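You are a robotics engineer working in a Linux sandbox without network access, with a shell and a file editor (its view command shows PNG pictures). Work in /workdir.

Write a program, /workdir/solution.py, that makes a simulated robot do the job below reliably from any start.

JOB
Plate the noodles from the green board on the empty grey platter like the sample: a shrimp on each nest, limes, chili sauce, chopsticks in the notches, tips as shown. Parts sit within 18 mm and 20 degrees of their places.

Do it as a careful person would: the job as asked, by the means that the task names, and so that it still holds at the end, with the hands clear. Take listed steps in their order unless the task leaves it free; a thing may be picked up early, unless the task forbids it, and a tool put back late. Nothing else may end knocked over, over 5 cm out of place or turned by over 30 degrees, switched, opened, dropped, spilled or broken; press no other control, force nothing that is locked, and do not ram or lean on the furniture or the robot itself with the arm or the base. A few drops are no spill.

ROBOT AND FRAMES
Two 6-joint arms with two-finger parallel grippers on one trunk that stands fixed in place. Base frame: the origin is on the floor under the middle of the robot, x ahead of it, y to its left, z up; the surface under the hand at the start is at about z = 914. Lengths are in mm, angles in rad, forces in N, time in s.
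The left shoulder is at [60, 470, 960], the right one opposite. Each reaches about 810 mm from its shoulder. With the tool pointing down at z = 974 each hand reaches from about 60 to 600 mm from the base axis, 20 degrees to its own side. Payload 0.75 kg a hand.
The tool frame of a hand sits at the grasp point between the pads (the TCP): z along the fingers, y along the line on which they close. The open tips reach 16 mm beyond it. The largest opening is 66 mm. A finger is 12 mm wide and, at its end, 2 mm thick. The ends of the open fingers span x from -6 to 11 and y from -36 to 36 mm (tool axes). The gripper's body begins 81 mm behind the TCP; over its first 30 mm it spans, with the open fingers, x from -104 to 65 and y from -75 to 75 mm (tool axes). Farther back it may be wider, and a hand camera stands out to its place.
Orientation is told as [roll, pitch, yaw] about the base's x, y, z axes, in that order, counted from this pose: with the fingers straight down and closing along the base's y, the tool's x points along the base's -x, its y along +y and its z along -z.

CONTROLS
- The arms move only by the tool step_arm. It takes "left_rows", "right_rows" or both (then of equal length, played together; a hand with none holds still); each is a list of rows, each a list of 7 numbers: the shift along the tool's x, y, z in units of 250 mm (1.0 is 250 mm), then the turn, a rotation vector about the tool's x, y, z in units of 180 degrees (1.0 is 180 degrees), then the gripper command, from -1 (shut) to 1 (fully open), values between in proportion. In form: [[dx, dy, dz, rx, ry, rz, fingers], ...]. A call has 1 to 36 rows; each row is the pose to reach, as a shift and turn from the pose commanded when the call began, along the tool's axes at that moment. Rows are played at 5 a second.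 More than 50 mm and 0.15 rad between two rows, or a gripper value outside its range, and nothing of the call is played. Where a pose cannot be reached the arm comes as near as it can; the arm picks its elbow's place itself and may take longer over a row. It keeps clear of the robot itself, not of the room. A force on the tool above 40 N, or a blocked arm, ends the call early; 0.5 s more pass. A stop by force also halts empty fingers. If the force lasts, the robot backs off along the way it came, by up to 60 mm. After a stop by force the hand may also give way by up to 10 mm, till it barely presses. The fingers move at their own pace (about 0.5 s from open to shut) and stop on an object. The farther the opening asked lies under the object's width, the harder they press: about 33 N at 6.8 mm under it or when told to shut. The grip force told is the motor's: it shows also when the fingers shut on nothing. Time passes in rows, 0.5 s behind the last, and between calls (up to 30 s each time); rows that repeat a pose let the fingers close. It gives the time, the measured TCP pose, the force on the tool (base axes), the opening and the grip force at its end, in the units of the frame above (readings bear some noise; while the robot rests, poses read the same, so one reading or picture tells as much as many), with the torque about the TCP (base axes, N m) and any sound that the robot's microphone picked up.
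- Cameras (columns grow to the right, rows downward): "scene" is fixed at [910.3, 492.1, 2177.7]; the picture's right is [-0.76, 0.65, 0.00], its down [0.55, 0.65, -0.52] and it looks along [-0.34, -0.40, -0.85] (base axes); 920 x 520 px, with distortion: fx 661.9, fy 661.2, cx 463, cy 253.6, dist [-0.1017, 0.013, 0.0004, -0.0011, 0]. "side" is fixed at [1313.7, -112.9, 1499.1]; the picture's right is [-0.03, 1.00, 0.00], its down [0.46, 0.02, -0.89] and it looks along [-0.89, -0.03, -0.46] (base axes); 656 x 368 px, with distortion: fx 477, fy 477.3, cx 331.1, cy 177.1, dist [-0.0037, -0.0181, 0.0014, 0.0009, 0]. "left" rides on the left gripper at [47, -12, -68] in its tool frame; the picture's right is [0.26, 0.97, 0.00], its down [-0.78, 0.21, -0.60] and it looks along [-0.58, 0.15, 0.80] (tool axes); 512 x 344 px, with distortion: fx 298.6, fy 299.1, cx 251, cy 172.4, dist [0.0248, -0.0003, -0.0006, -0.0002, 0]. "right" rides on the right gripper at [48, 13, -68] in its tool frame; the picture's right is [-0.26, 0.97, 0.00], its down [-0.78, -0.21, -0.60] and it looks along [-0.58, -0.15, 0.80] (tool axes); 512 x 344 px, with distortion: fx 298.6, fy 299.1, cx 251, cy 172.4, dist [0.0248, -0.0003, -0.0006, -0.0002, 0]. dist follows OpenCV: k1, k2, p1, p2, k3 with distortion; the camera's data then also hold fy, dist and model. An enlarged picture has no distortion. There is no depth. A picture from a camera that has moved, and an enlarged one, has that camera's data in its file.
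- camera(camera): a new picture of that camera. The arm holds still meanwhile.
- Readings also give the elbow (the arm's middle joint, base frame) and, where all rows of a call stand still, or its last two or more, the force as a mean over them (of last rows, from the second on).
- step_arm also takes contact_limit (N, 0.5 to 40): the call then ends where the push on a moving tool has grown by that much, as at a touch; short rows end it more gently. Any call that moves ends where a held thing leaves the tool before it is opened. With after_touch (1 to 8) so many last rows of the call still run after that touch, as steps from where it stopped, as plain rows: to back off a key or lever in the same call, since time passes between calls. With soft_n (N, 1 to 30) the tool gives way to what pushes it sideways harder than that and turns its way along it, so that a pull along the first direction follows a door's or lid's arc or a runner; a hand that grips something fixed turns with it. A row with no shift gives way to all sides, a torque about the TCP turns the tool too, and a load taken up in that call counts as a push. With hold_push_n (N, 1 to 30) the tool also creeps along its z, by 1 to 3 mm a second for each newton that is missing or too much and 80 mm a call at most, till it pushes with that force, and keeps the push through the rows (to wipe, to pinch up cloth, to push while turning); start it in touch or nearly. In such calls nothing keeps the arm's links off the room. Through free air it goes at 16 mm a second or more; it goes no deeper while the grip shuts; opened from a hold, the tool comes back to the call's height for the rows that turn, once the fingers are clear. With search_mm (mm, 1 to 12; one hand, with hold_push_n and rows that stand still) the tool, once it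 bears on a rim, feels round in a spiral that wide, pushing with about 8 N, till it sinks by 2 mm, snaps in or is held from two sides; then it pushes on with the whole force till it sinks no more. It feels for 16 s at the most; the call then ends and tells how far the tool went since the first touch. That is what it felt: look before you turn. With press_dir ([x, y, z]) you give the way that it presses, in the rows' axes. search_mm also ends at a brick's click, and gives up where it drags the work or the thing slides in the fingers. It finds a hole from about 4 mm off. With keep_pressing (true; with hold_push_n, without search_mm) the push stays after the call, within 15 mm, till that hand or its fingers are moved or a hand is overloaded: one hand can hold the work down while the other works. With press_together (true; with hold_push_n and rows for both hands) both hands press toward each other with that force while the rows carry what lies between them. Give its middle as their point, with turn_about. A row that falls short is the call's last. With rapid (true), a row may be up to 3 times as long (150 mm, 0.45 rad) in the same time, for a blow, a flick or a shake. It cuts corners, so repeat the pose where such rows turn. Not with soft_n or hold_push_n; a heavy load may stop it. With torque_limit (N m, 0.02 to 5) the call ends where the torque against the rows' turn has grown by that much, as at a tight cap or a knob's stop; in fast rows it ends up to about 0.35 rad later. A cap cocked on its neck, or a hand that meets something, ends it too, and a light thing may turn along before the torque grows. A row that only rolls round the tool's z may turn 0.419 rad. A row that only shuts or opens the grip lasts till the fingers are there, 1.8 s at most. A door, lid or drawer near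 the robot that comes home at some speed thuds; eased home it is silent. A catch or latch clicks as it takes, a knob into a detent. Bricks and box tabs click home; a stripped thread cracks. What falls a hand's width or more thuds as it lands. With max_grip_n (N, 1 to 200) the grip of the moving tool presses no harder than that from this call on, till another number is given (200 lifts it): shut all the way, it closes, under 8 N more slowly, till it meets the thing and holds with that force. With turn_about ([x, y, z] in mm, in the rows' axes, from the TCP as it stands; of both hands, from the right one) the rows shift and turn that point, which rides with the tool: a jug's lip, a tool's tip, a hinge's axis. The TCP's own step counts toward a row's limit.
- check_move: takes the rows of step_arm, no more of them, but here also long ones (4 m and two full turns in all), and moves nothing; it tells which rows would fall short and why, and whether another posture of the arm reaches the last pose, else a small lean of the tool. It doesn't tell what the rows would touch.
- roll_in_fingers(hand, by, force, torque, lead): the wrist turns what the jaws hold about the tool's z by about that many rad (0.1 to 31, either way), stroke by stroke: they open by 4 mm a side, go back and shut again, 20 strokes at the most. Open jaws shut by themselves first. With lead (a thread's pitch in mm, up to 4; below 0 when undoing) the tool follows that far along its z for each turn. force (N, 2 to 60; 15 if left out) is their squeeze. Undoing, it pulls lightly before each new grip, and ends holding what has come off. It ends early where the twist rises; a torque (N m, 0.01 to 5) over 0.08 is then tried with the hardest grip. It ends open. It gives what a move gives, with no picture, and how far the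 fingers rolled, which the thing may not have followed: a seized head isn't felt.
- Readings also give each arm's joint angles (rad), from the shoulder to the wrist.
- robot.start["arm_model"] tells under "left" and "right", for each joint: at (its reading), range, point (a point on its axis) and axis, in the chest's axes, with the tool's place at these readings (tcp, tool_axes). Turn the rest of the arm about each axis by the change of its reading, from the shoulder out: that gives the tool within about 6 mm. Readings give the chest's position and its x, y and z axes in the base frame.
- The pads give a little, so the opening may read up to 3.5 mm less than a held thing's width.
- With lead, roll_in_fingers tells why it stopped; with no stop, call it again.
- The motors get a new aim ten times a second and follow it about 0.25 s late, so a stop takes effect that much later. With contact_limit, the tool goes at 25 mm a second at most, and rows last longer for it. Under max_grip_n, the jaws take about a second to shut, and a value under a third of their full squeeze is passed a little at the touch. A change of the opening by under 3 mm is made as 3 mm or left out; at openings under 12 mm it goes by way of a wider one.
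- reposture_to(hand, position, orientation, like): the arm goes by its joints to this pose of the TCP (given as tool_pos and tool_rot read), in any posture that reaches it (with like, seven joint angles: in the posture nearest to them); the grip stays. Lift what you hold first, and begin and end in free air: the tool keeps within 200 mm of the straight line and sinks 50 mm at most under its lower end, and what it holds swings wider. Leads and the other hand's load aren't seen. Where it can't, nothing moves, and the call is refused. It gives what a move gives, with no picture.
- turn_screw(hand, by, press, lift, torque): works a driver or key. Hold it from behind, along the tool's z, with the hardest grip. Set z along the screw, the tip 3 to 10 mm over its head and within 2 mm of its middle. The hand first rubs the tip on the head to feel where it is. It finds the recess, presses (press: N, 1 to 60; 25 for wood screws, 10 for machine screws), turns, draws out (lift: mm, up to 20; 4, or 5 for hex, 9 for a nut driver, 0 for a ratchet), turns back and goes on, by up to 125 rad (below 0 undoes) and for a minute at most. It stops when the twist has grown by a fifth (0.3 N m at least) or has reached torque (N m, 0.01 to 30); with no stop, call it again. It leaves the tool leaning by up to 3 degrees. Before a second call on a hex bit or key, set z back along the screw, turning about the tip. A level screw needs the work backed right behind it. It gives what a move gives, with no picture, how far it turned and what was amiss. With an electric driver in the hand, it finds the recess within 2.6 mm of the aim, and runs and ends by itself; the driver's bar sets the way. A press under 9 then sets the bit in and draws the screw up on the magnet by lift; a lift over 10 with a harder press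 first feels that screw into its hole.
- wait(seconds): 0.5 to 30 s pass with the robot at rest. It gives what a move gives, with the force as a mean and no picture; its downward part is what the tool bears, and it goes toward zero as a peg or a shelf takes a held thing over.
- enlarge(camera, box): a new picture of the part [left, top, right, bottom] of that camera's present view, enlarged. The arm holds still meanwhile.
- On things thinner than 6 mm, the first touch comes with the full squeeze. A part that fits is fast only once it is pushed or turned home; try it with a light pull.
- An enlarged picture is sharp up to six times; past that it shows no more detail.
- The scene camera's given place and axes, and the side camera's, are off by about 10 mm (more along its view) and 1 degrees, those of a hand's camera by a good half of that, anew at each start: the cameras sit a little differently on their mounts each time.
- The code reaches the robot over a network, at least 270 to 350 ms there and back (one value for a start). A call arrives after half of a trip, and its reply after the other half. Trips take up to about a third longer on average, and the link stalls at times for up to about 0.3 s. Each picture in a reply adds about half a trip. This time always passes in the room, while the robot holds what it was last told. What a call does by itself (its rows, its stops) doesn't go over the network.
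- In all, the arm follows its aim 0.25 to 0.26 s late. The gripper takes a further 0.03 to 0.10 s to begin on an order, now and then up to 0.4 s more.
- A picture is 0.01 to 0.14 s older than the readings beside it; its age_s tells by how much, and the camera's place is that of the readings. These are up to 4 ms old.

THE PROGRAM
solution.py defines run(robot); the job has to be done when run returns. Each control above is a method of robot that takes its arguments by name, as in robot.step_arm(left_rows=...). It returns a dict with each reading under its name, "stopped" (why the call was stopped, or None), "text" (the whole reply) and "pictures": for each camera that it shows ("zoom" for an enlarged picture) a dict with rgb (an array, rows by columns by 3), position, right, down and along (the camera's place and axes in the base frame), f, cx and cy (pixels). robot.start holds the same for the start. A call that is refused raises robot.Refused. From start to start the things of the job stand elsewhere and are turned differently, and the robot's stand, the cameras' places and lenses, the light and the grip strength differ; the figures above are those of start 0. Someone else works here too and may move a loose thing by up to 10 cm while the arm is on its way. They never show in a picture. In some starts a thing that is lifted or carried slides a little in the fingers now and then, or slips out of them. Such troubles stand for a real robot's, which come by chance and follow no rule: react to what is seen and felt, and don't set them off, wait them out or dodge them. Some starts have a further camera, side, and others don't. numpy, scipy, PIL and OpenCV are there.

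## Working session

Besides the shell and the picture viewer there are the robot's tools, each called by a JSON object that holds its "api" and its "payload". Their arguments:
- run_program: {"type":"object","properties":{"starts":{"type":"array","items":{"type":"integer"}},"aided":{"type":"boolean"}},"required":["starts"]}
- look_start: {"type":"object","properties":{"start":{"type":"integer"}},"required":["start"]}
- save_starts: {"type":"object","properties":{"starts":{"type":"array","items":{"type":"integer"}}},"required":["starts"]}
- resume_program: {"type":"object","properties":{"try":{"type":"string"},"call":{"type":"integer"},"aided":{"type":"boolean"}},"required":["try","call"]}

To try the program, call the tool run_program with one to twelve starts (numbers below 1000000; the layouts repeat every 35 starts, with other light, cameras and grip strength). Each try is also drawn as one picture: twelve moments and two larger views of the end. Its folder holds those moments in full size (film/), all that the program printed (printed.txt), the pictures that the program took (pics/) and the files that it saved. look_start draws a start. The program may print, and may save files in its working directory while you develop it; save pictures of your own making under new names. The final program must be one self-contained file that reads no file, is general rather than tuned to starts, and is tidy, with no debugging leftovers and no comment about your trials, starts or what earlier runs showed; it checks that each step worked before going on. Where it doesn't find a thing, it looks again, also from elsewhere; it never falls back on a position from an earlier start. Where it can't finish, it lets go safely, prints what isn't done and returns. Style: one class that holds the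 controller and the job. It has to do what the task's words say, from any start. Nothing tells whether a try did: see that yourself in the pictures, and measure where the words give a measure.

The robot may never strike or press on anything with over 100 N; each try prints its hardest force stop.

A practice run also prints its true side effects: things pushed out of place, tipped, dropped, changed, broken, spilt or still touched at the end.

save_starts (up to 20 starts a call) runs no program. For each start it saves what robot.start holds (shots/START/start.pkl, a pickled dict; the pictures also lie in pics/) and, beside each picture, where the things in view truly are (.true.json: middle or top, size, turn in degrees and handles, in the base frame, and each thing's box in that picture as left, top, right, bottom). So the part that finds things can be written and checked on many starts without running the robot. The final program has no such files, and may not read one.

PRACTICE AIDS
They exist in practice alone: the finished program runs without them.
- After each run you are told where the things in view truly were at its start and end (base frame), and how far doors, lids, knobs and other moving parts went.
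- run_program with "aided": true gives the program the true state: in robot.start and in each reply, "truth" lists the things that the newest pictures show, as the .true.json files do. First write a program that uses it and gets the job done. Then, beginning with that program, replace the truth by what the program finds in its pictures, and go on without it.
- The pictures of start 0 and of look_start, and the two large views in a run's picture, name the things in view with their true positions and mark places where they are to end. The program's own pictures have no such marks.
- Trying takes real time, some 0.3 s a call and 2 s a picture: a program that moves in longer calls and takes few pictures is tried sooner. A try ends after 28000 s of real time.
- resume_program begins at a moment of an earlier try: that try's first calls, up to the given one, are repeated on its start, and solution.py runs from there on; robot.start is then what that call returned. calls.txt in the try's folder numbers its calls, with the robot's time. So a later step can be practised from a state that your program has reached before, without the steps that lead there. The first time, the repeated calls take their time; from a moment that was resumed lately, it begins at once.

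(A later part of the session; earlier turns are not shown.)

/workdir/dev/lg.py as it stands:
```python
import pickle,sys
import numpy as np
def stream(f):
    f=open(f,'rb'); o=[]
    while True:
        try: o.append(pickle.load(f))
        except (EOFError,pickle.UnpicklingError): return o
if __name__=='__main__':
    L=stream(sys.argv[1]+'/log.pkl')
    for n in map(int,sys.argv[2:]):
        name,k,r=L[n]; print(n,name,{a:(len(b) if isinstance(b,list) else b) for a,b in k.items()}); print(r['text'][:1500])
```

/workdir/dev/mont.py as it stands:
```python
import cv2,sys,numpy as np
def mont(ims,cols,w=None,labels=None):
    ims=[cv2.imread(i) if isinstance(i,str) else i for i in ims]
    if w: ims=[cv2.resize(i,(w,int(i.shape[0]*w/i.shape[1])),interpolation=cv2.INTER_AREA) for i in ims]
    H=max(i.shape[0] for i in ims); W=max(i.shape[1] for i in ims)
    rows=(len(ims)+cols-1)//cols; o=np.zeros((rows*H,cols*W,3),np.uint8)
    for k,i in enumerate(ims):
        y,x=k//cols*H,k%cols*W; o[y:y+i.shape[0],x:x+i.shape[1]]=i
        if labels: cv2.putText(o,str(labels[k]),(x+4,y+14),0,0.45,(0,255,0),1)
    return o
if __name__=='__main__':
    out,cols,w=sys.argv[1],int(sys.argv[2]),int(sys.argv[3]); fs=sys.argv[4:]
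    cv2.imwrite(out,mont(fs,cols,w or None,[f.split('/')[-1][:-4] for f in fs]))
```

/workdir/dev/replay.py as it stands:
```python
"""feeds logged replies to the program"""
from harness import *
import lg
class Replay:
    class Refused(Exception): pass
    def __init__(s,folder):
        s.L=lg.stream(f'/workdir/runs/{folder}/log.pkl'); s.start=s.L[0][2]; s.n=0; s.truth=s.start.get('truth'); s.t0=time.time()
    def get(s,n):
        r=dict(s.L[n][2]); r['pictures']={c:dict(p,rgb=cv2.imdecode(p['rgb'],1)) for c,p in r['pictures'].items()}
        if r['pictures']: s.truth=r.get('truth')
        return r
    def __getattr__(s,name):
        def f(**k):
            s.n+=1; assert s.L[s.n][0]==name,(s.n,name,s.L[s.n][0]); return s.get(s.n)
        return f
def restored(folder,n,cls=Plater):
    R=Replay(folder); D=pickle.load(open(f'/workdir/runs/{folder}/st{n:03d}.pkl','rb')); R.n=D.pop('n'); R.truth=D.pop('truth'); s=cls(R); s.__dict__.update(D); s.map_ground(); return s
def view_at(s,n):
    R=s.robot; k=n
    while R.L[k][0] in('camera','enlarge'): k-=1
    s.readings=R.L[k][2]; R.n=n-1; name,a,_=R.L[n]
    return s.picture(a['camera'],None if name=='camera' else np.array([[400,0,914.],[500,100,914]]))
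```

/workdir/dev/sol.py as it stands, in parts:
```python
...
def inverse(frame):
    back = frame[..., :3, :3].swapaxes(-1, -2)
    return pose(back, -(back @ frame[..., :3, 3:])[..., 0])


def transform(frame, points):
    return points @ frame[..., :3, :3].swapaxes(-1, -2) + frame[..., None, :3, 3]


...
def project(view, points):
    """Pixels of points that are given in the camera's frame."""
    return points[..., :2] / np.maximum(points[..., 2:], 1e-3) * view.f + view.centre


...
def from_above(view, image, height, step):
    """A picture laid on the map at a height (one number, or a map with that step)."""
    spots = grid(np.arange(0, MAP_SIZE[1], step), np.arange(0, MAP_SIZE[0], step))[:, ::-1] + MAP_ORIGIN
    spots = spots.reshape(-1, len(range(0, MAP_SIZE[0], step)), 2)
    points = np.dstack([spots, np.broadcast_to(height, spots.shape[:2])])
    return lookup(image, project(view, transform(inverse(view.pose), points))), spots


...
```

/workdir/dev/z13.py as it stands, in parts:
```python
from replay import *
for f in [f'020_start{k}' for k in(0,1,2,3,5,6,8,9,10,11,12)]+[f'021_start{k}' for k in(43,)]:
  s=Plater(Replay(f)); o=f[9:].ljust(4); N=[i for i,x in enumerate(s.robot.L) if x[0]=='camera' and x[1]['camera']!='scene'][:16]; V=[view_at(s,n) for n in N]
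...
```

```bash
cd /workdir/runs; for s in 11 2 3; do echo == $s; grep -E 'stick|^\[.*see|PICK' 020_start$s/dbg.txt | awk '/see/{v=$1" "$4; next} {print v, $0}' | sed 's/  */ /g' | grep -v PLACES | grep stick | cut -c1-140 | tail -n 32; done
```

```text
== 11
[41 scene NEW stick [394.5 293.2 941.5] m0.74 e0.58 err [ 1.1 58.5 -0.5] yaw -180 tilt 0/0 
[41 scene NEW stick [357.3 235.6 941.9] m0.88 e0.94 err [-0.1 -0. -0.1] yaw 1 tilt 0/0
[125 scene upd stick [396.4 287.5 942.1] by 5.0/1 m0.77 e0.58 err [ 1.6 53.7 0.1] yaw -179 tilt 0/0
[241 scene upd stick [402.9 286.9 942.1] by 6.4/3 m0.77 e0.54 err [ 5.1 52.4 0.1] yaw -179 tilt 0/0
[420 scene upd stick [403.1 288.1 942.1] by 2.5/1 m0.77 e0.54 err [ 6. 52.4 0.1] yaw -179 tilt 0/0
[557 scene upd stick [403. 292. 940.7] by 5.0/4 m0.69 e0.53 err [ 4.8 56.3 -1.3] yaw 179 tilt 4/0 
[585 scene upd stick [403.5 288.7 942.1] by 3.9/1 m0.77 e0.53 err [ 5.3 53. 0.1] yaw -179 tilt 0/0 
[672 scene upd stick [398.8 293.9 940.9] by 7.2/3 m0.72 e0.52 err [ 3.5 51.1 -1.1] yaw 179 tilt 2/0
[690 right upd stick [399.4 295.7 941.5] by 2.5/3 m0.84 e0.56 err [ 4.1 53.3 -0.5] yaw -180 tilt 0/0 
[792 left END ['lime', 'lime', 'dish', 'stick', 'stick']
== 2
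[444 left upd stick [ 473.8 -265.5 932. ] by 0.0/0 m0.77 e0.49 err [ 2.8 -1.4 1. ] yaw 0 tilt 0/0
[447 right upd stick [ 473.6 -265.9 932. ] by 0.5/0 m0.77 e0.49 err [ 2.6 -1.6 1. ] yaw 0 tilt 0/0
[449 right upd stick [ 473.2 -265.7 932. ] by 0.4/0 m0.77 e0.49 err [ 3.1 -1.6 1. ] yaw 1 tilt 0/0
[451 right upd stick [ 473.2 -265.3 932. ] by 0.5/0 m0.77 e0.49 err [ 3. -1.4 1. ] yaw 1 tilt 0/0
[453 right upd stick [ 473.5 -264.9 932. ] by 0.5/0 m0.77 e0.49 err [ 3.1 -1.3 1. ] yaw 1 tilt 0/0
[455 right upd stick [ 473.8 -264.7 932. ] by 0.4/0 m0.77 e0.49 err [ 3. -1.2 1. ] yaw 1 tilt 0/0
[457 right upd stick [ 474. -264.9 932. ] by 0.3/0 m0.77 e0.49 err [ 2.7 -1.4 1. ] yaw 0 tilt 0/0
[464 left upd stick [ 473.8 -265.4 932. ] by 0.4/0 m0.77 e0.48 err [ 2.8 -1.5 1. ] yaw 0 tilt 0/0
[466 left upd stick [ 473.6 -265.5 932. ] by 0.2/0 m0.77 e0.48 err [ 2.8 -1.5 1. ] yaw 0 tilt 0/0
[468 left upd stick [ 473.3 -265.5 932. ] by 0.3/0 m0.77 e0.48 err [ 2.9 -1.6 1. ] yaw 1 tilt 0/0
[470 left upd stick [ 473.7 -265.4 932. ] by 0.4/0 m0.77 e0.48 err [ 2.6 -1.6 1. ] yaw 0 tilt 0/0
[472 left upd stick [ 473.8 -265.4 932. ] by 0.1/0 m0.77 e0.48 err [ 2.6 -1.5 1. ] yaw 0 tilt 0/0
[474 left upd stick [ 473.8 -265.5 932. ] by 0.1/0 m0.77 e0.48 err [ 2.6 -1.4 1. ] yaw 0 tilt 0/0
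[477 right upd stick [ 473.5 -265.5 932. ] by 0.2/0 m0.77 e0.48 err [ 2.6 -1.5 1. ] yaw 0 tilt 0/0
[479 right upd stick [ 474.1 -265.5 932. ] by 0.6/0 m0.95 e0.81 err [ 3.2 -1.8 1. ] yaw 0 tilt 0/0
[481 right upd stick [ 474. -265.4 932. ] by 0.2/0 m0.95 e0.81 err [ 3.2 -1.7 1. ] yaw 0 tilt 0/0
[483 right upd stick [ 474.1 -265.5 932. ] by 0.1/0 m0.95 e0.81 err [ 3.1 -1.7 1. ] yaw 0 tilt 0/0
[485 right upd stick [ 474.1 -265.4 932. ] by 0.0/0 m0.95 e0.81 err [ 3. -1.9 1. ] yaw 0 tilt 0/0
[487 right upd stick [ 474.2 -265.4 932. ] by 0.1/0 m0.95 e0.81 err [ 3. -1.9 1. ] yaw 0 tilt 0/0
[494 left upd stick [ 473.7 -265.5 932. ] by 0.4/0 m0.77 e0.48 err [ 2.9 -1.5 1. ] yaw 0 tilt 0/0
[496 left upd stick [ 473.7 -265.4 932. ] by 0.1/0 m0.77 e0.48 err [ 2.9 -1.5 1. ] yaw 0 tilt 0/0
[498 left upd stick [ 473.2 -265.3 932. ] by 0.5/0 m0.77 e0.48 err [ 2.9 -1.6 1. ] yaw 0 tilt 0/0
[500 left upd stick [ 473.1 -265.4 932. ] by 0.1/0 m0.77 e0.48 err [ 2.8 -1.6 1. ] yaw 0 tilt 0/0
[502 left upd stick [ 473.1 -265.4 932. ] by 0.0/0 m0.77 e0.48 err [ 2.9 -1.6 1. ] yaw 0 tilt 0/0
[504 left upd stick [ 473.1 -265.5 932. ] by 0.1/0 m0.77 e0.48 err [ 3. -1.5 1. ] yaw 1 tilt 0/0
[507 right upd stick [ 473.1 -265.6 932. ] by 0.1/0 m0.77 e0.48 err [ 2.9 -1.6 1. ] yaw 0 tilt 0/0
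[509 right upd stick [ 473.3 -265. 932. ] by 0.7/0 m0.77 e0.48 err [ 3. -1.3 1. ] yaw 1 tilt 0/0
[511 right upd stick [ 473.4 -264.6 932. ] by 0.4/0 m0.93 e0.74 err [ 2.8 -0.9 1. ] yaw 0 tilt 0/0
[513 right upd stick [ 473.6 -264.8 932. ] by 0.3/0 m0.93 e0.74 err [ 2.8 -1. 1. ] yaw 0 tilt 0/0
[515 right upd stick [ 473.1 -264.7 932. ] by 0.4/0 m0.93 e0.74 err [ 2.6 -1. 1. ] yaw 0 tilt 0/0
[517 right upd stick [ 473.3 -264.9 932. ] by 0.2/0 m0.93 e0.74 err [ 2.4 -1.1 1. ] yaw 0 tilt 0/0
[522 scene END ['stick']
== 3
[472 right [474 1158s] held stick shift(tool) [-0. -0.3 -0.1] turn [-0.1 -0. 0.6] m0.70 e0.54 err [1.7 1.5 4.4] yaw 4 tilt 19/24
[480 right upd stick [ 434.4 -196.9 938.3] by 0.1/0 m0.70 e0.54 err [1.6 3.4 5.3] yaw 3 tilt 20/2
[482 scene upd stick [ 434.4 -199.6 934.1] by 5.0/3 m0.87 e0.94 err [1.6 0.7 1.1] yaw -1 tilt 20/2
[483 scene [483 1174s] MOVE stick right final cost 1.9 [ 434.4 -199.6 934.1] lean 20 -> [ 433.7 -196.5 932. ] err [1.6 0.8 1.1] yaw -1 tilt 
[485 right upd stick [ 435. -199.8 935.8] by 1.8/0 m0.88 e0.87 err [2.2 0.6 2.8] yaw -1 tilt 20/2
[494 scene upd stick [ 437.8 -202.4 941.9] by 7.2/5 m0.79 e0.70 err [4. 7. 7.9] yaw 3 tilt 20/12
[495 scene [495 1203s] MOVE stick right final cost 2.1 [ 437.8 -202.4 941.9] lean 20 -> [ 433.6 -196.5 932. ] err [4.1 7. 7.9] yaw 3 tilt 20
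[497 right upd stick [ 438. -202.5 941.9] by 0.2/0 m0.79 e0.70 err [4.1 7. 7.9] yaw 3 tilt 20/12
[505 scene [505 1229s] MOVE stick right final cost 2.4 [ 437.2 -202.7 941.9] lean 21 -> [ 433.7 -196.6 932. ] err [3.4 6.8 7.9] yaw 3 tilt 2
[508 right upd stick [ 437.3 -210.2 936.3] by 9.4/7 m0.92 e0.77 err [ 3.6 -0.8 2.3] yaw 0 tilt 19/12
[510 right upd stick [ 437.3 -210.2 936.3] by 0.0/0 m0.92 e0.77 err [ 3.7 -0.8 2.3] yaw 0 tilt 19/12
[510 right [519 1263s] held stick shift(tool) [ 0. -0.2 0.1] turn [-0.2 0.1 -1.4] m0.72 e0.50 err [6. 0.7 1.2] yaw 2 tilt 0/2
[519 right [521 1267s] held stick shift(tool) [ 0.5 0.4 -0.3] turn [-0. 0.9 -0.6] m0.77 e0.52 err [6.9 0. 0.9] yaw 2 tilt 20/18
[526 right upd stick [ 435.2 -196.8 934.7] by 0.1/0 m0.77 e0.52 err [4.9 1.6 1.7] yaw 1 tilt 20/2
[529 scene upd stick [ 433.6 -198.3 933.4] by 2.5/3 m0.86 e0.90 err [3.1 0. 0.4] yaw -1 tilt 20/2
[530 scene [530 1289s] MOVE stick right final cost 2.5 [ 433.6 -198.3 933.4] lean 20 -> [ 433.4 -196.5 932. ] err [3.1 0. 0.4] yaw -1 tilt 2
[533 right upd stick [ 433.6 -198.2 933.4] by 0.1/0 m0.86 e0.90 err [3.2 0. 0.4] yaw -1 tilt 20/2
[533 right [540 1318s] held stick shift(tool) [-0.1 0.3 0.2] turn [0.1 0.2 0.3] m0.89 e0.30 err [ 4.7 -0.8 -1.3] yaw 0 tilt 20/19
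[546 right upd stick [ 434.9 -195.8 932. ] by 0.1/0 m0.89 e0.30 err [3.5 0.6 1. ] yaw -0 tilt 0/0
[550 scene [550 1340s] MOVE stick left relay cost 5.6 [349.9 351.2 941.9] lean 0 -> [ 300. -135. 918.1] err [ 0.5 0.9 -0.1] yaw 1 tilt 0/0
[552 left upd stick [350.1 351. 941.9] by 0.3/0 m0.99 e1.00 err [ 0.4 0.6 -0.1] yaw 1 tilt 0/0
[570 left upd stick [350.1 352. 941.9] by 0.8/0 m0.98 e1.00 err [ 0.2 0.7 -0.1] yaw 0 tilt 0/0
[573 scene [573 1397s] MOVE stick left relay cost 5.8 [350. 352.4 941.9] lean 0 -> [ 300. -135. 918.1] err [ 0.2 1.2 -0.1] yaw 0 tilt 0/0
[575 left upd stick [349.9 352.3 941.9] by 0.1/0 m0.92 e1.00 err [ 0.2 1.2 -0.1] yaw 0 tilt 0/0
[575 left [583 1426s] held stick shift(tool) [-0.7 -1.2 -0.6] turn [0. 0.1 0.1] m0.78 e0.62 err [-1.8 -1.5 1.2] yaw -0 tilt 0/0
[588 left upd stick [ 300.7 -135.9 918.1] by 0.2/0 m0.78 e0.62 err [-2.9 -0.8 0.1] yaw -0 tilt 0/0
[591 scene upd stick [ 305.1 -136.6 918.1] by 4.5/1 m0.64 e0.43 err [ 1.5 -1.6 0.1] yaw 0 tilt 0/0
[592 scene [592 1443s] MOVE stick right final cost 0.7 [ 305.1 -136.6 918.1] lean 0 -> [ 427.9 -171.2 932. ] err [ 1.5 -1.6 0.1] yaw 0 tilt 
[594 right upd stick [ 305.1 -136.5 918.1] by 0.1/0 m0.64 e0.43 err [ 1.5 -1.6 0.1] yaw 0 tilt 0/0
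[594 right [603 1472s] held stick shift(tool) [-0.5 0.8 -0.4] turn [-0. -2.9 -0.5] m0.66 e0.54 err [ 0. -1.7 0. ] yaw 1 tilt 10/10
[608 right upd stick [ 429.1 -171.7 932. ] by 0.1/0 m0.66 e0.54 err [-1.4 -1.3 1. ] yaw 1 tilt 0/0
[611 scene upd stick [ 431.3 -170.1 932.3] by 2.7/0 m0.83 e0.56 err [0.8 0.2 1.3] yaw 0 tilt 0/0
```

```bash
cd /workdir/runs; awk '/^\[372 /,/^\[432 /' 020_start2/dbg.txt | grep -v 'move' | sed 's/  */ /g' | cut -c1-150 | head -70; ls 020_start2/v3[89]* 020_start2/v4[0-3]*
```

```text
[372 909s] see scene p10 b10 
[372 909s] PLACES xxxxxxxxx-- missing [] real 1157s
[372 909s] MOVE stick right final cost 1.2 [315.6 -1.5 918.1] lean 0 -> [ 466.6 -265.9 932. ] err [ 0.1 -1.3 0.1] yaw -0 tilt 0/0
[372 909s] grip w7.4 tilt 0 at [315.6 -8.7 932.1]
[374 920s] see right p10 b10 
 upd stick [315.7 -1.8 918.1] by 0.3/0 m0.82 e0.63 err [ 0.1 -1.4 0.1] yaw -0 tilt 0/0
[374 920s] grip w7.4 tilt 0 at [315.7 -9. 932.1]
[377 926s] fingers 0 -> 5.7 22.2 
[379 929s] fingers 0 -> 5.7 22.5 
[381 934s] held stick shift(tool) [1.4 0.2 2.9] turn [ 0. -0.2 0.2] m0.84 e0.45 err [-2.2 -1. -2.4] yaw -0 tilt 1/0
[381 934s] see right p10 
[384 939s] fingers 16.7 -> 16.5 0.0 
[386 941s] see right p9 
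 upd stick [ 468. -265.3 932. ] by 0.1/0 m0.84 e0.45 err [-2.5 -1.5 1. ] yaw 0 tilt 0/0
[388 948s] see scene p10 b10 
 LOST stick [ 468. -265.3 932. ] m0.27
[389 948s] see scene p10 b10 
[390 948s] see scene p9 b10 
[391 948s] see scene p10 b10 
[391 948s] PLACES xxxxxxxxx-- missing ['stick'] real 1219s
[391 948s] MOVE stick left relay cost 4.2 [416.9 270.1 941.9] lean 0 -> [315. 0. 918.1] err [-0.2 -0. -0.1] yaw 0 tilt 0/0
[391 948s] grip w7.4 tilt 0 at [416.7 282.9 955.9]
[393 966s] see left b10 
 upd stick [417.1 269.6 941.9] by 0.5/0 m0.96 e0.98 err [-0.1 -0.3 -0.1] yaw -0 tilt 0/0
[393 966s] grip w7.4 tilt 0 at [417.1 282.5 955.9]
[396 974s] fingers 0 -> 5.7 21.7 
[398 977s] fingers 0 -> 5.7 21.9 
[401 990s] held stick shift(tool) [ 0.4 -0.1 0.6] turn [-0. -0.3 0.2] m0.89 e0.73 err [-0.6 -0. -2.4] yaw -0 tilt 0/1
[401 990s] see left p10 
[404 996s] fingers 16.7 -> 16.5 0.0 
[406 998s] see left p8 
 upd stick [314.3 -0.6 918.1] by 0.5/0 m0.94 e0.64 err [-0.3 -1.5 0.1] yaw -0 tilt 0/0
[408 1008s] see scene p9 b10 
[409 1008s] see scene p10 b10 
[410 1008s] see scene p10 b10 
[411 1008s] see scene p10 b10 
[411 1008s] PLACES xxxxxxxxx-- missing ['stick'] real 1292s
[411 1008s] MOVE stick right final cost 1.2 [314.7 -0.1 918.1] lean 0 -> [ 466.9 -265.8 932. ] err [ 0. -0.9 0.1] yaw -0 tilt 0/0
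[411 1008s] grip w7.4 tilt 0 at [314.7 -7.2 932.1]
[413 1028s] see right p10 b9 
 upd stick [314.8 -0.5 918.1] by 0.4/0 m0.86 e0.74 err [ 0.1 -1. 0.1] yaw -0 tilt 0/0
[413 1028s] grip w7.4 tilt 0 at [314.8 -7.7 932.1]
[417 1037s] fingers 0 -> 5.4 21.5 
[419 1039s] fingers 0 -> 5.4 22.2 
[421 1045s] held stick shift(tool) [-0.7 -0.3 -3.7] turn [-0. 0.7 -0.4] m0.85 e0.65 err [0.5 0.3 5. ] yaw 1 tilt 0/0
[421 1045s] see right p9 
[425 1053s] fingers 16.4 -> 16.5 0.1 
[427 1055s] see right p9 
 upd stick [ 469.3 -265.9 941.3] by 0.2/0 m0.85 e0.65 err [-0.3 -1. 4.3] yaw 0 tilt 0/1
[429 1063s] see scene p10 b10 
 upd stick [ 473.2 -265. 932.3] by 9.8/0 m0.62 e0.47 err [ 2.6 -1.2 1.3] yaw 0 tilt 0/0
[430 1063s] see scene p10 b10 
[431 1063s] see scene p10 b10 
[432 1063s] see scene p10 b10 
020_start2/v381.jpg
020_start2/v386.jpg
020_start2/v388.jpg
020_start2/v389.jpg
020_start2/v390.jpg
020_start2/v391.jpg
020_start2/v393.jpg
020_start2/v401.jpg
020_start2/v406.jpg
020_start2/v408.jpg
020_start2/v409.jpg
020_start2/v410.jpg
020_start2/v411.jpg
020_start2/v413.jpg
020_start2/v421.jpg
020_start2/v427.jpg
020_start2/v429.jpg
020_start2/v430.jpg
020_start2/v431.jpg
020_start2/v432.jpg
020_start2/v434.jpg
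020_start2/v436.jpg
020_start2/v438.jpg
```

```bash
cd /workdir/dev; cat > z15.py <<'E'
from replay import *
from mont import mont
s=restored('020_start2',372,Dbg); ims=[]
for n in (381,386,388):
    v=view_at(s,n); raw=s.robot.get(n)['pictures']; raw=list(raw.values())[0]['rgb'][...,::-1]
    ch=(np.dstack([v.chance['nest']+v.chance['counter']*.3,v.chance['shrimp'],v.chance['red']])*255).astype(np.uint8)
    I=[raw,cv2.imread(f'/workdir/runs/020_start2/v{n:03d}.jpg'),ch]
    if n==388: c=project(v,transform(inverse(v.pose),np.array([[468,-265,932.]])))[0]; I=[cv2.getRectSubPix(np.ascontiguousarray(i),(400,300),tuple(map(float,c))) for i in I]
    ims+=I
cv2.imwrite('/workdir/pics/a.png',mont(ims,3,450))
E
python z15.py
```

```text
(no output)
```

View /workdir/pics/a.png

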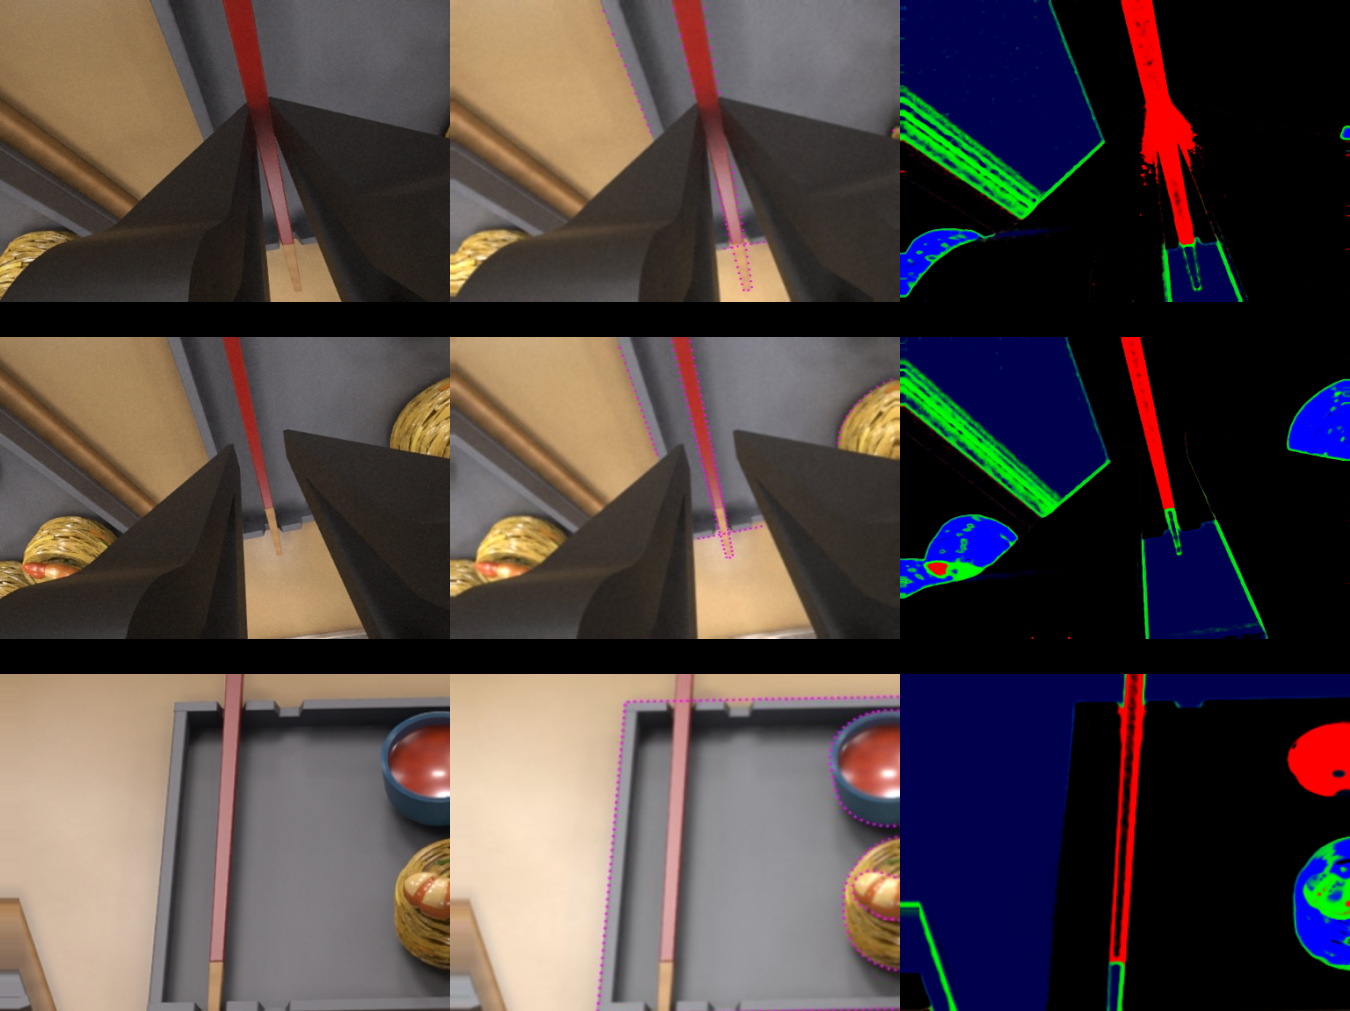

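```bash
cd /workdir/runs; awk '/^\[438 /,/^\[483 /' 020_start3/dbg.txt | sed 's/  */ /g' | cut -c1-150 | head -70; cd ../dev; python mont.py ../pics/a.png 3 450 $(ls ../runs/020_start3/v4[4-8]*.jpg | head -12)
```

```text
[438 1077s] see scene p10 b10 
[438 1077s] PLACES xxxxxxxxx-- missing [] real 1338s
[438 1077s] MOVE stick right final cost 1.5 [ 300.9 -137. 918.1] lean 0 -> [ 433.4 -196.6 932. ] err [ 1.6 -1.1 0.1] yaw 0 tilt 0/0
[438 1077s] grip w7.4 tilt 0 at [ 300.8 -124.1 932.1]
[439 1088s] move r 36 to [ 300.8 -124.1 980.1] err [ 1.3 -1.4 0.7] 0.3 up 2.2 w 20.4 0.0 
[440 1088s] see right p10 
 upd stick [ 301.2 -136.9 918.1] by 0.3/0 m0.74 e0.38 err [ 1.6 -1. 0.1] yaw 0 tilt 0/0
[440 1088s] grip w7.4 tilt 0 at [ 301.1 -124.1 932.1]
[441 1090s] move r 8 to [ 301.1 -124.1 968.1] err [-0.8 -0.3 1.2] 0.4 up 1.7 w 20.4 0.0 
[442 1092s] move r 6 to [ 301.1 -124.1 932.1] err [1.5 1.7 2. ] 0.4 up 1.8 w 20.4 0.1 
[443 1093s] move r 6 to [ 301.1 -124.1 932.1] err [1.7 0.5 1.2] 0.3 up -0.0 w 20.4 0.0 
[444 1094s] move r 6 to [ 301.1 -124.1 932.1] err [ 1.5 -0.3 2.1] 0.5 up 0.1 w 20.4 0.1 
[445 1096s] fingers 0 -> 5.4 25.4 
[446 1098s] move r 3 to [ 302.3 -124.8 943.4] err [-0.6 1. -0.7] 0.2 up -2.1 w 5.4 25.5 
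[447 1099s] fingers 0 -> 5.4 25.4 
[448 1105s] move r 24 to [ 421.3 -198.2 962.3] err [0.6 0.2 3.3] 0.4 up 1.6 w 5.4 25.7 
[449 1105s] held stick shift(tool) [-0.1 -0.4 -0.5] turn [-0. -1.3 0.1] m0.72 e0.56 err [-0.5 -2.4 0. ] yaw 0 tilt 1/0
[449 1105s] see right p9 
[450 1107s] move r 6 to [ 421.1 -198.8 953.5] err [0.5 1.3 2.9] 0.1 up 0.8 w 5.4 25.2 
[451 1108s] move r 6 to [ 421.1 -198.8 953.5] err [0.6 0.1 0.9] 0.3 up 0.4 w 5.4 25.7 
[452 1110s] move r 3 to [ 421.1 -198.8 946.5] err [ 1.3 -0.4 0.5] 0.7 up 3.5 w 5.4 25.6 
[453 1112s] fingers 16.4 -> 16.5 0.1 
[454 1114s] move r 10 to [ 421.2 -200.1 997. ] err [-0.1 -0.2 -1.4] 0.2 up -2.5 w 16.5 0.1 
[455 1114s] see right p8 
 upd stick [ 434.6 -197.2 932.2] by 0.2/0 m0.72 e0.56 err [-1.1 -2.7 1.2] yaw -0 tilt 0/0
[457 1128s] move r 42 to [ 250. -700. 1140.] err [-0.9 0.5 -0.5] 0.2 up -0.8 w 16.5 0.0 
[458 1128s] see scene p10 b10 
 upd stick [ 439.9 -190. 936. ] by 9.8/0 m0.85 e0.57 err [4.2 4.6 5. ] yaw 0 tilt 0/0
[459 1128s] see scene p10 b10 
[459 1128s] PLACES xxxxxxxxx-- missing [] real 1382s
[459 1128s] MOVE stick right final cost 2.3 [ 439.9 -190. 936. ] lean 0 -> [ 433.5 -196.9 932. ] err [4.3 4.6 5. ] yaw 0 tilt 0/0
[459 1128s] grip w7.4 tilt 8 at [ 434.8 -191.2 949.5]
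[460 1138s] move r 36 to [ 441.3 -189.6 997. ] err [1.3 1.6 0.5] 0.3 up 0.9 w 19.6 0.0 
[461 1138s] see right p10 
 upd stick [ 440. -189.7 936. ] by 0.3/0 m0.85 e0.57 err [4.3 4.7 5. ] yaw 0 tilt 0/0
[461 1138s] grip w7.4 tilt 8 at [ 435. -191. 949.5]
[462 1140s] move r 8 to [ 439.8 -189.8 985.1] err [0.6 0.1 0.9] 0.2 up 0.6 w 19.6 0.0 
[463 1142s] move r 6 to [ 435. -191. 949.5] err [ 0.8 -0.9 0.6] 0.4 up 2.3 w 19.6 0.2 
[464 1144s] fingers 0 -> 5.3 28.5 
[465 1145s] move r 3 to [ 436.8 -194. 958.2] err [0.6 0.7 0.4] 0.2 up -2.4 w 5.4 29.2 
[466 1147s] fingers 0 -> 5.4 29.0 
[467 1148s] move r 24 to [ 430.2 -201.1 959.2] err [-0.5 0. -1.3] 0.2 up 1.5 w 5.4 29.4 
[468 1148s] held stick shift(tool) [ 1.9 -2.1 -0.3] turn [ 0.3 -0.8 -2. ] m0.62 e0.12 err [2.5 0.3 3.8] yaw 3 tilt 1/5
[468 1148s] see right p10 
[469 1152s] move r 24 to [ 430.6 -194.1 958.3] err [-1.4 1.3 1. ] 0.5 up 1.5 w 5.4 28.7 
[470 1152s] held stick shift(tool) [-0. 0. -0.] turn [-0.2 -0.3 1.3] m0.82 e0.42 err [2.3 2. 3.5] yaw 1 tilt 19/24
[470 1152s] see right p9 
[471 1155s] move r 24 to [ 431.7 -198.4 958.7] err [ 1.8 -0.9 0.7] 0.2 up 2.4 w 5.4 29.5 
[472 1155s] held stick shift(tool) [ 0.6 -0.2 -0.5] turn [ 0.4 0.4 -3. ] m0.39 e0.48 err [2.2 0.3 4.6] yaw 4 tilt 0/5
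[472 1155s] see right p10 
[473 1158s] move r 24 to [ 431.1 -193.9 957.6] err [-1.1 2.3 0.9] 0.6 up 1.2 w 5.4 29.6 
[474 1158s] held stick shift(tool) [-0. -0.3 -0.1] turn [-0.1 -0. 0.6] m0.70 e0.54 err [1.7 1.5 4.4] yaw 4 tilt 19/24
[474 1158s] see right p10 
[475 1161s] move r 6 to [ 431.1 -193.7 949.5] err [0.2 1.2 1.1] 0.2 up 1.5 w 5.4 29.1 
[476 1162s] move r 6 to [ 431.1 -193.7 949.5] err [0.2 0.6 0.4] 0.4 up 0.7 w 5.4 29.2 
[477 1163s] move r 3 to [ 431.1 -193.7 942.5] err [ 0.7 -0.3 7.3] 0.7 up 14.0 w 5.4 29.0 
[478 1166s] fingers 16.3 -> 16.3 0.1 
[479 1168s] move r 10 to [ 434.4 -176.5 996.8] err [-0.2 0.1 -0.8] 0.2 up -2.3 w 16.3 0.1 
[480 1168s] see right p10 
 upd stick [ 434.4 -196.9 938.3] by 0.1/0 m0.70 e0.54 err [1.6 3.4 5.3] yaw 3 tilt 20/2
[481 1174s] move r 42 to [ 250. -700. 1140.] err [-1.6 0.3 3. ] 0.4 up 0.4 w 16.3 0.2 
[482 1174s] see scene p10 b10 
 upd stick [ 434.4 -199.6 934.1] by 5.0/3 m0.87 e0.94 err [1.6 0.7 1.1] yaw -1 tilt 20/2
[483 1174s] see scene p10 b10 
```

View /workdir/pics/a.png

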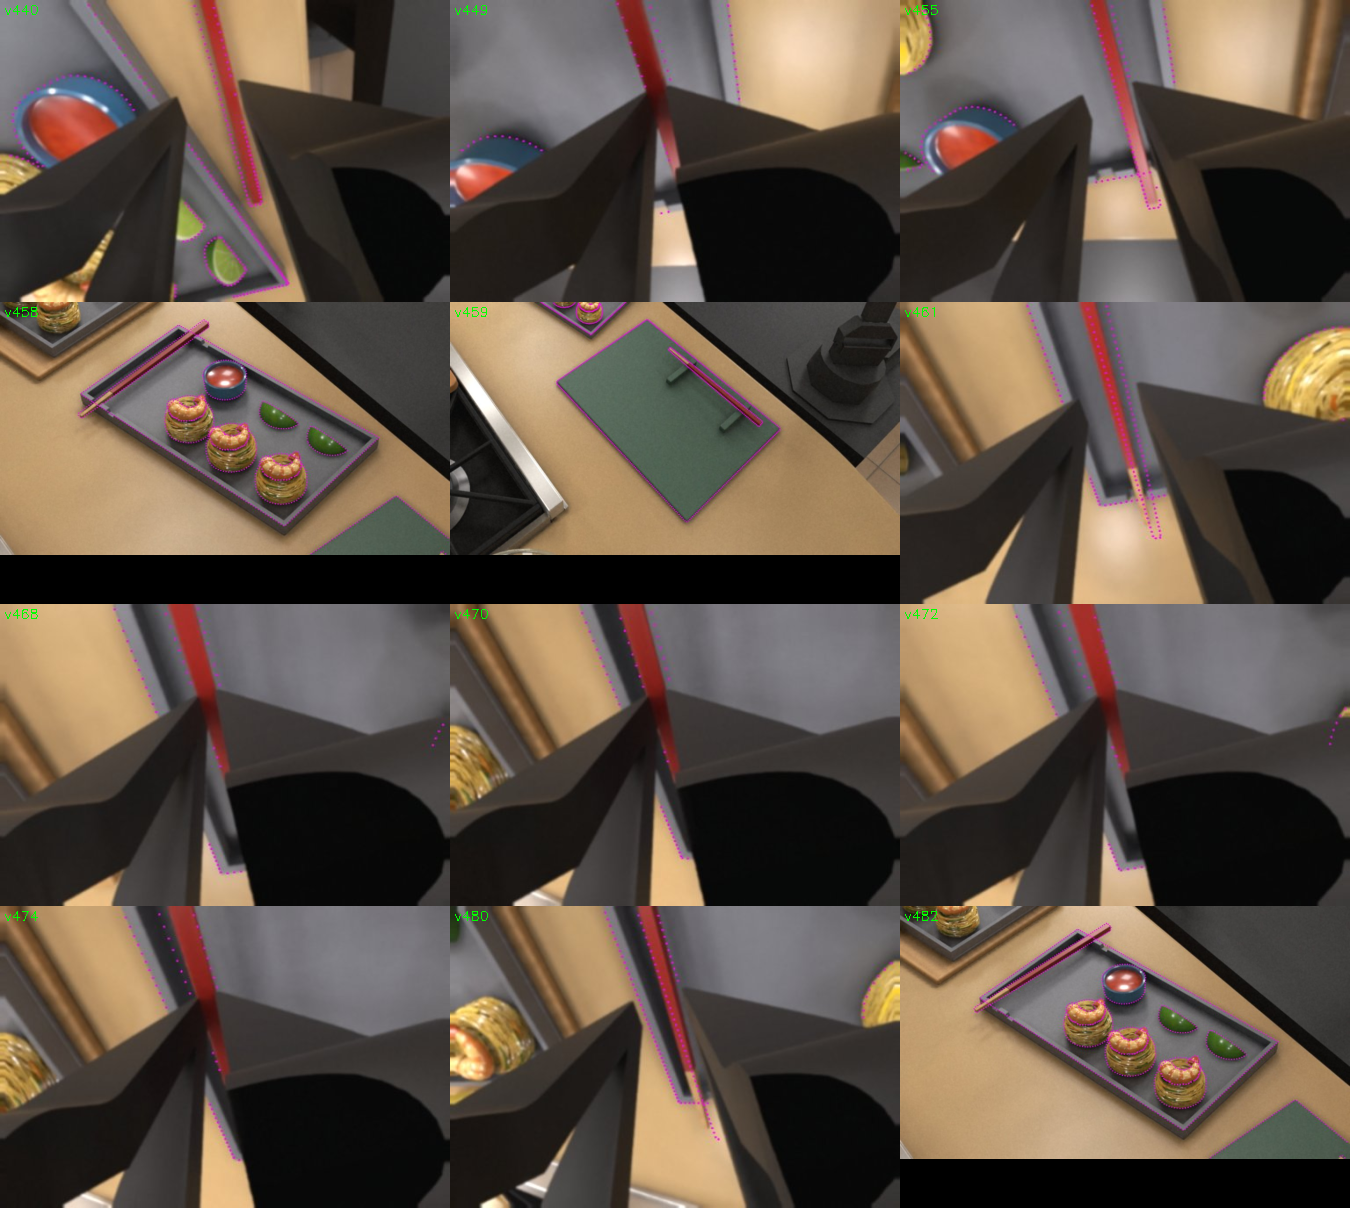

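```bash
cd /workdir/runs; awk '/^\[157 /,/^\[231 /' 020_start6/dbg.txt | grep -vE 'move . (8|10|42|36) |PLACES' | sed 's/  */ /g' | cut -c1-130 | head -90; cd ../dev; python mont.py ../pics/a.png 3 450 $(ls ../runs/020_start6/v1[7-9]*.jpg | head -9)
```

```text
[157 408s] see scene p9 b10 
 upd shrimp [625.8 420.7 921.6] by 1.8/17 m0.81 e0.46 err [-2.7 10.1 -4.4] yaw -2 tilt 0/22
[157 408s] MOVE shrimp left relay cost 8.5 [491.2 200.5 931.6] lean 0 -> [330. 0. 921.6] err [-1.9 -0.8 0.6] yaw 1 tilt 0/0
[157 408s] grip w44.0 tilt 0 at [491.9 201.1 943.6]
[159 418s] see left p10 b10 
 upd shrimp [490.2 201.7 931.6] by 1.6/0 m0.91 e0.96 err [-3.1 0.7 0.6] yaw 1 tilt 0/0
[159 418s] grip w44.0 tilt 0 at [490.9 202.3 943.6]
[161 423s] move l 6 to [490.9 202.3 943.6] err [-0.1 0.8 1.2] 0.3 up 1.3 w 57.7 0.0 
[162 425s] fingers 0 -> 42.6 3.3 
[163 427s] move l 3 to [490. 203.5 950.2] err [-0.4 -0.3 -0.4] 0.2 up -3.0 w 42.6 3.4 
[164 428s] fingers 0 -> 42.6 3.5 
[165 433s] move l 24 to [331.1 1.4 946.2] err [ 0.5 -1.3 5.5] 0.3 up 1.4 w 42.6 3.4 
[166 433s] held shrimp shift(tool) [-0.5 1. 0.8] turn [-3.1 2.5 1.7] m0.81 e0.67 err [-0.6 0. -2.3] yaw -1 tilt 4/1
[166 433s] see left p9 
[167 435s] move l 6 to [330.8 2.7 939.9] err [2.1 0.4 1.4] 0.3 up 0.6 w 42.6 3.7 
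[168 436s] move l 6 to [330.8 2.7 939.9] err [1.1 0.6 0.3] 0.2 up 1.4 w 42.6 3.5 
[169 438s] move l 3 to [330.8 2.7 932.9] err [ 0.7 0.9 -1.7] 0.1 up 4.8 w 42.6 3.2 
[170 439s] fingers 53.6 -> 53.3 0.1 
[172 441s] see left p9 
 upd shrimp [330.5 0.2 921.6] by 1.0/1 m0.89 e0.65 err [-0.3 0.4 0.6] yaw -3 tilt 0/0
[174 449s] see scene p9 b10 
[175 449s] see scene p9 b10 
 upd shrimp [626. 419.2 920.4] by 1.9/12 m0.82 e0.50 err [-2.8 8.7 -5.6] yaw -3 tilt 12/22
[175 449s] MOVE shrimp right final cost 5.9 [330.9 -1.8 921.6] lean 0 -> [ 643.2 -101.5 957.6] err [ 0.2 -1.6 0.6] yaw 0 tilt 0/0
[175 449s] grip w47.0 tilt 40 at [336.4 -6.8 936.9]
[177 461s] see right 
 upd shrimp [332.4 -2.4 921.6] by 1.5/1 m1.02 e0.43 err [ 1.6 -2.2 0.6] yaw -0 tilt 0/0
[177 461s] grip w47.0 tilt 40 at [337.8 -7.4 936.9]
[179 466s] move r 6 to [337.8 -7.4 936.9] err [ 0.7 -0.1 0.2] 0.3 up 0.3 w 58.4 0.0 
[180 470s] fingers 0 -> 14.8 3.0 
[181 472s] fingers 59.0 -> 59.3 0.0 
[182 474s] PICK FAILED
[185 486s] see scene p9 b10 
 upd shrimp [318.9 -10.3 921.6] by 15.6/12 m1.07 e0.63 err [ 0.1 -1.1 0.6] yaw -5 tilt 0/0
[186 486s] see scene p9 b10 
[186 486s] MOVE shrimp right final cost 6.2 [318.9 -10.3 921.6] lean 0 -> [ 643.3 -101.5 957.6] err [ 0.1 -1.1 0.6] yaw -5 tilt 0/
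[186 486s] grip w47.0 tilt 40 at [323.2 -16.4 936.9]
[188 498s] see right 
 upd shrimp [319.8 -11.6 921.6] by 1.6/1 m1.03 e0.59 err [ 0.9 -2.4 0.6] yaw -5 tilt 0/0
[188 498s] grip w47.0 tilt 40 at [324.1 -17.7 936.9]
[190 503s] move r 6 to [324.1 -17.7 936.9] err [1.1 0. 0.9] 0.4 up 2.1 w 59.3 0.0 
[191 507s] fingers 0 -> 15.4 5.0 
[192 509s] fingers 59.0 -> 58.6 0.1 
[193 511s] PICK FAILED
[196 521s] see scene p9 b10 
 LOST shrimp [319.8 -11.6 921.6] m0.28
[197 521s] see scene p9 b10 
[198 521s] see scene p9 b10 
[199 521s] see scene p9 b10 
[199 521s] MOVE shrimp left relay cost 8.5 [501.4 276.5 931.6] lean 0 -> [330. 0. 921.6] err [-0.8 1.2 0.6] yaw 1 tilt 0/0
[199 521s] grip w44.0 tilt 0 at [504.9 281. 943.6]
[201 538s] see left b9 
 upd shrimp [628.7 413.2 923.6] by 7.7/13 m0.78 e0.57 err [ 0.1 2.5 -2.4] yaw -6 tilt 30/22 
 upd shrimp [500.1 277.2 931.6] by 1.5/0 m1.10 e0.94 err [-1.9 1.9 0.6] yaw 1 tilt 0/0
[201 538s] grip w44.0 tilt 0 at [503.6 281.8 943.6]
[203 543s] move l 6 to [503.6 281.8 943.6] err [ 0.1 -0. 1.3] 0.4 up 1.5 w 56.6 0.0 
[204 546s] fingers 0 -> 42.2 4.3 
[205 547s] move l 3 to [503.3 281.6 953.1] err [ 0.5 -0.4 -0.8] 0.1 up -2.3 w 42.2 4.2 
[206 549s] fingers 0 -> 42.2 4.8 
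[207 554s] move l 24 to [335.1 -1.9 948.1] err [-1. -0.3 3.4] 0.3 up 0.5 w 42.2 4.7 
[208 554s] held shrimp shift(tool) [-2.4 0.6 3.5] turn [ 3.4 -0. 0.1] m1.05 e0.68 err [ 2.7 0.3 -5.2] yaw 0 tilt 4/1
[208 554s] see left p9 
[209 556s] move l 6 to [332.4 -2.8 943.4] err [ 0. -0.2 -0.1] 0.4 up -1.0 w 42.2 4.6 
[210 558s] move l 3 to [332.4 -2.8 936.4] err [ 0.7 -1. 1.3] 0.2 up 2.0 w 42.2 4.3 
[211 559s] fingers 53.2 -> 53.2 0.1 
[213 561s] see left p9 b10 
 upd shrimp [323.4 -2.9 921.6] by 7.6/5 m1.02 e0.50 err [-0.2 0.4 0.6] yaw 3 tilt 0/0
[215 569s] see scene p9 b10 
[216 569s] see scene p9 b10 
 upd shrimp [325.5 -4.3 921.6] by 0.7/21 m0.93 e0.62 err [ 2. -1.1 0.6] yaw 21 tilt 0/0
[217 569s] see scene p9 b10 
 upd shrimp [325.2 -4.1 921.6] by 0.4/21 m1.06 e0.61 err [ 1.5 -0.8 0.6] yaw 0 tilt 0/0
[218 569s] see scene p9 b10 
[218 569s] MOVE shrimp right final cost 5.8 [324.9 -4. 921.6] lean 0 -> [ 643. -101.4 957.6] err [ 1.3 -0.8 0.6] yaw -0 tilt 0/0
[218 569s] grip w47.0 tilt 40 at [318.9 -8.5 936.9]
[220 586s] see right p7 b5 
 upd dish [389.6 73.4 931.2] by 5.1/5 m0.86 e0.70 err [ 1.4 0.2 -0.8] yaw 0 tilt 19/22 
 upd shrimp [324.8 -3.8 921.6] by 0.3/0 m0.91 e0.30 err [ 1.3 -0.8 0.6] yaw -0 tilt 0/0 
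 NEW shrimp [305.1 -3.1 921.6] m0.78 e0.10 err [ 4.6 9. 10.6] yaw -173 tilt 0/73
[220 586s] grip w47.0 tilt 40 at [318.8 -8.2 936.9]
[222 591s] move r 6 to [318.8 -8.2 936.9] err [-1. -0.3 -1.4] 0.4 up 0.1 w 59.5 0.2 
[223 592s] move r 6 to [318.8 -8.2 936.9] err [-0.5 1. -0.4] 0.4 up -3.0 w 59.5 0.0 
[224 597s] fingers 0 -> 17.2 3.2 
[225 598s] fingers 59.0 -> 58.4 0.0 
[226 600s] PICK FAILED
[228 608s] see scene p10 b10 
 upd shrimp [319.5 3.7 921.6] by 9.1/11 m1.00 e0.25 err [ 5. -5.3 0.6] yaw -3 tilt 0/0 
 LOST shrimp [305.1 -3.1 921.6] m-0.25
[229 608s] see scene p9 b10 
 upd shrimp [626.2 414.9 922.2] by 2.7/6 m0.89 e0.60 err [-2.1 4.1 -3.8] yaw -5 tilt 23/22 
```

View /workdir/pics/a.png

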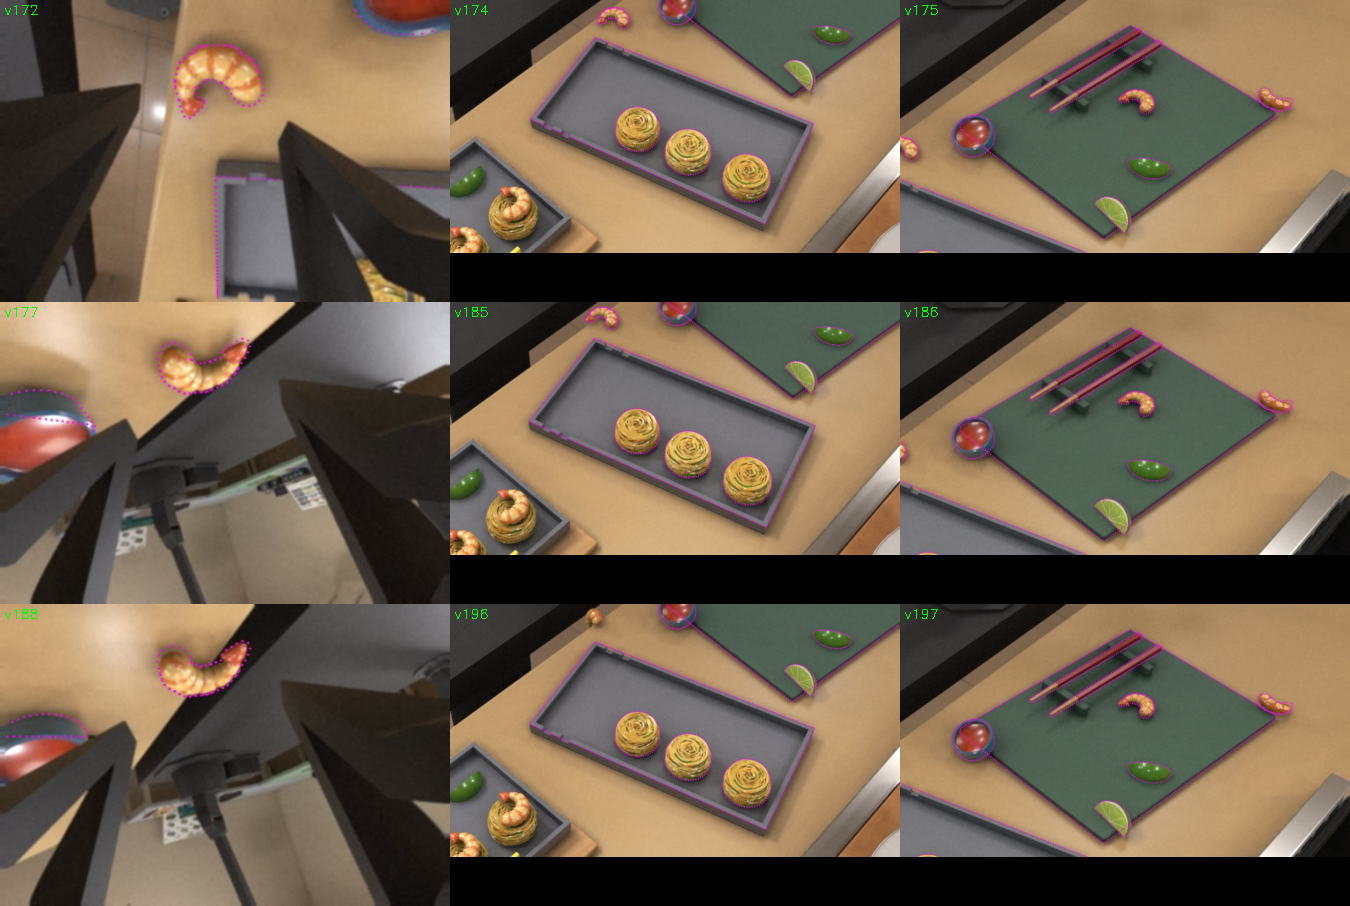

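```bash
cd /workdir/dev; cat > z16.py <<'E'
from replay import *
from mont import mont
import glob,sol
sol.MAP_ORIGIN[:]=(160,-480); sol.MAP_SIZE=(640,1180)
ims=[]
for k in (0,2,6,12,3,9):
    f=f'020_start{k}'; n0=int(sorted(glob.glob(f'/workdir/runs/{f}/st*.pkl'))[0][-7:-4]); s=restored(f,n0)
    n=[i for i,x in enumerate(s.robot.L) if x[0]=='camera' and x[1]['camera']=='scene'][0]; v=view_at(s,n)
    im,sp=from_above(v,viz.rgb(v),COUNTER,2); ev,_=from_above(v,np.exp(-((v.colour/np.float32((.08,.1,.22)))**2).sum(-1)),COUNTER,2)
    for x in range(200,800,100): im[:6,(x-160)//2]=255
    ims.append(im[:,:]); ims.append(np.repeat((ev*255).astype(np.uint8)[:,:110,None],3,2))
cv2.imwrite('/workdir/pics/a.png',cv2.resize(np.hstack(ims),None,fx=.6,fy=.6,interpolation=cv2.INTER_AREA))
E
python z16.py
```

```text
(no output)
```

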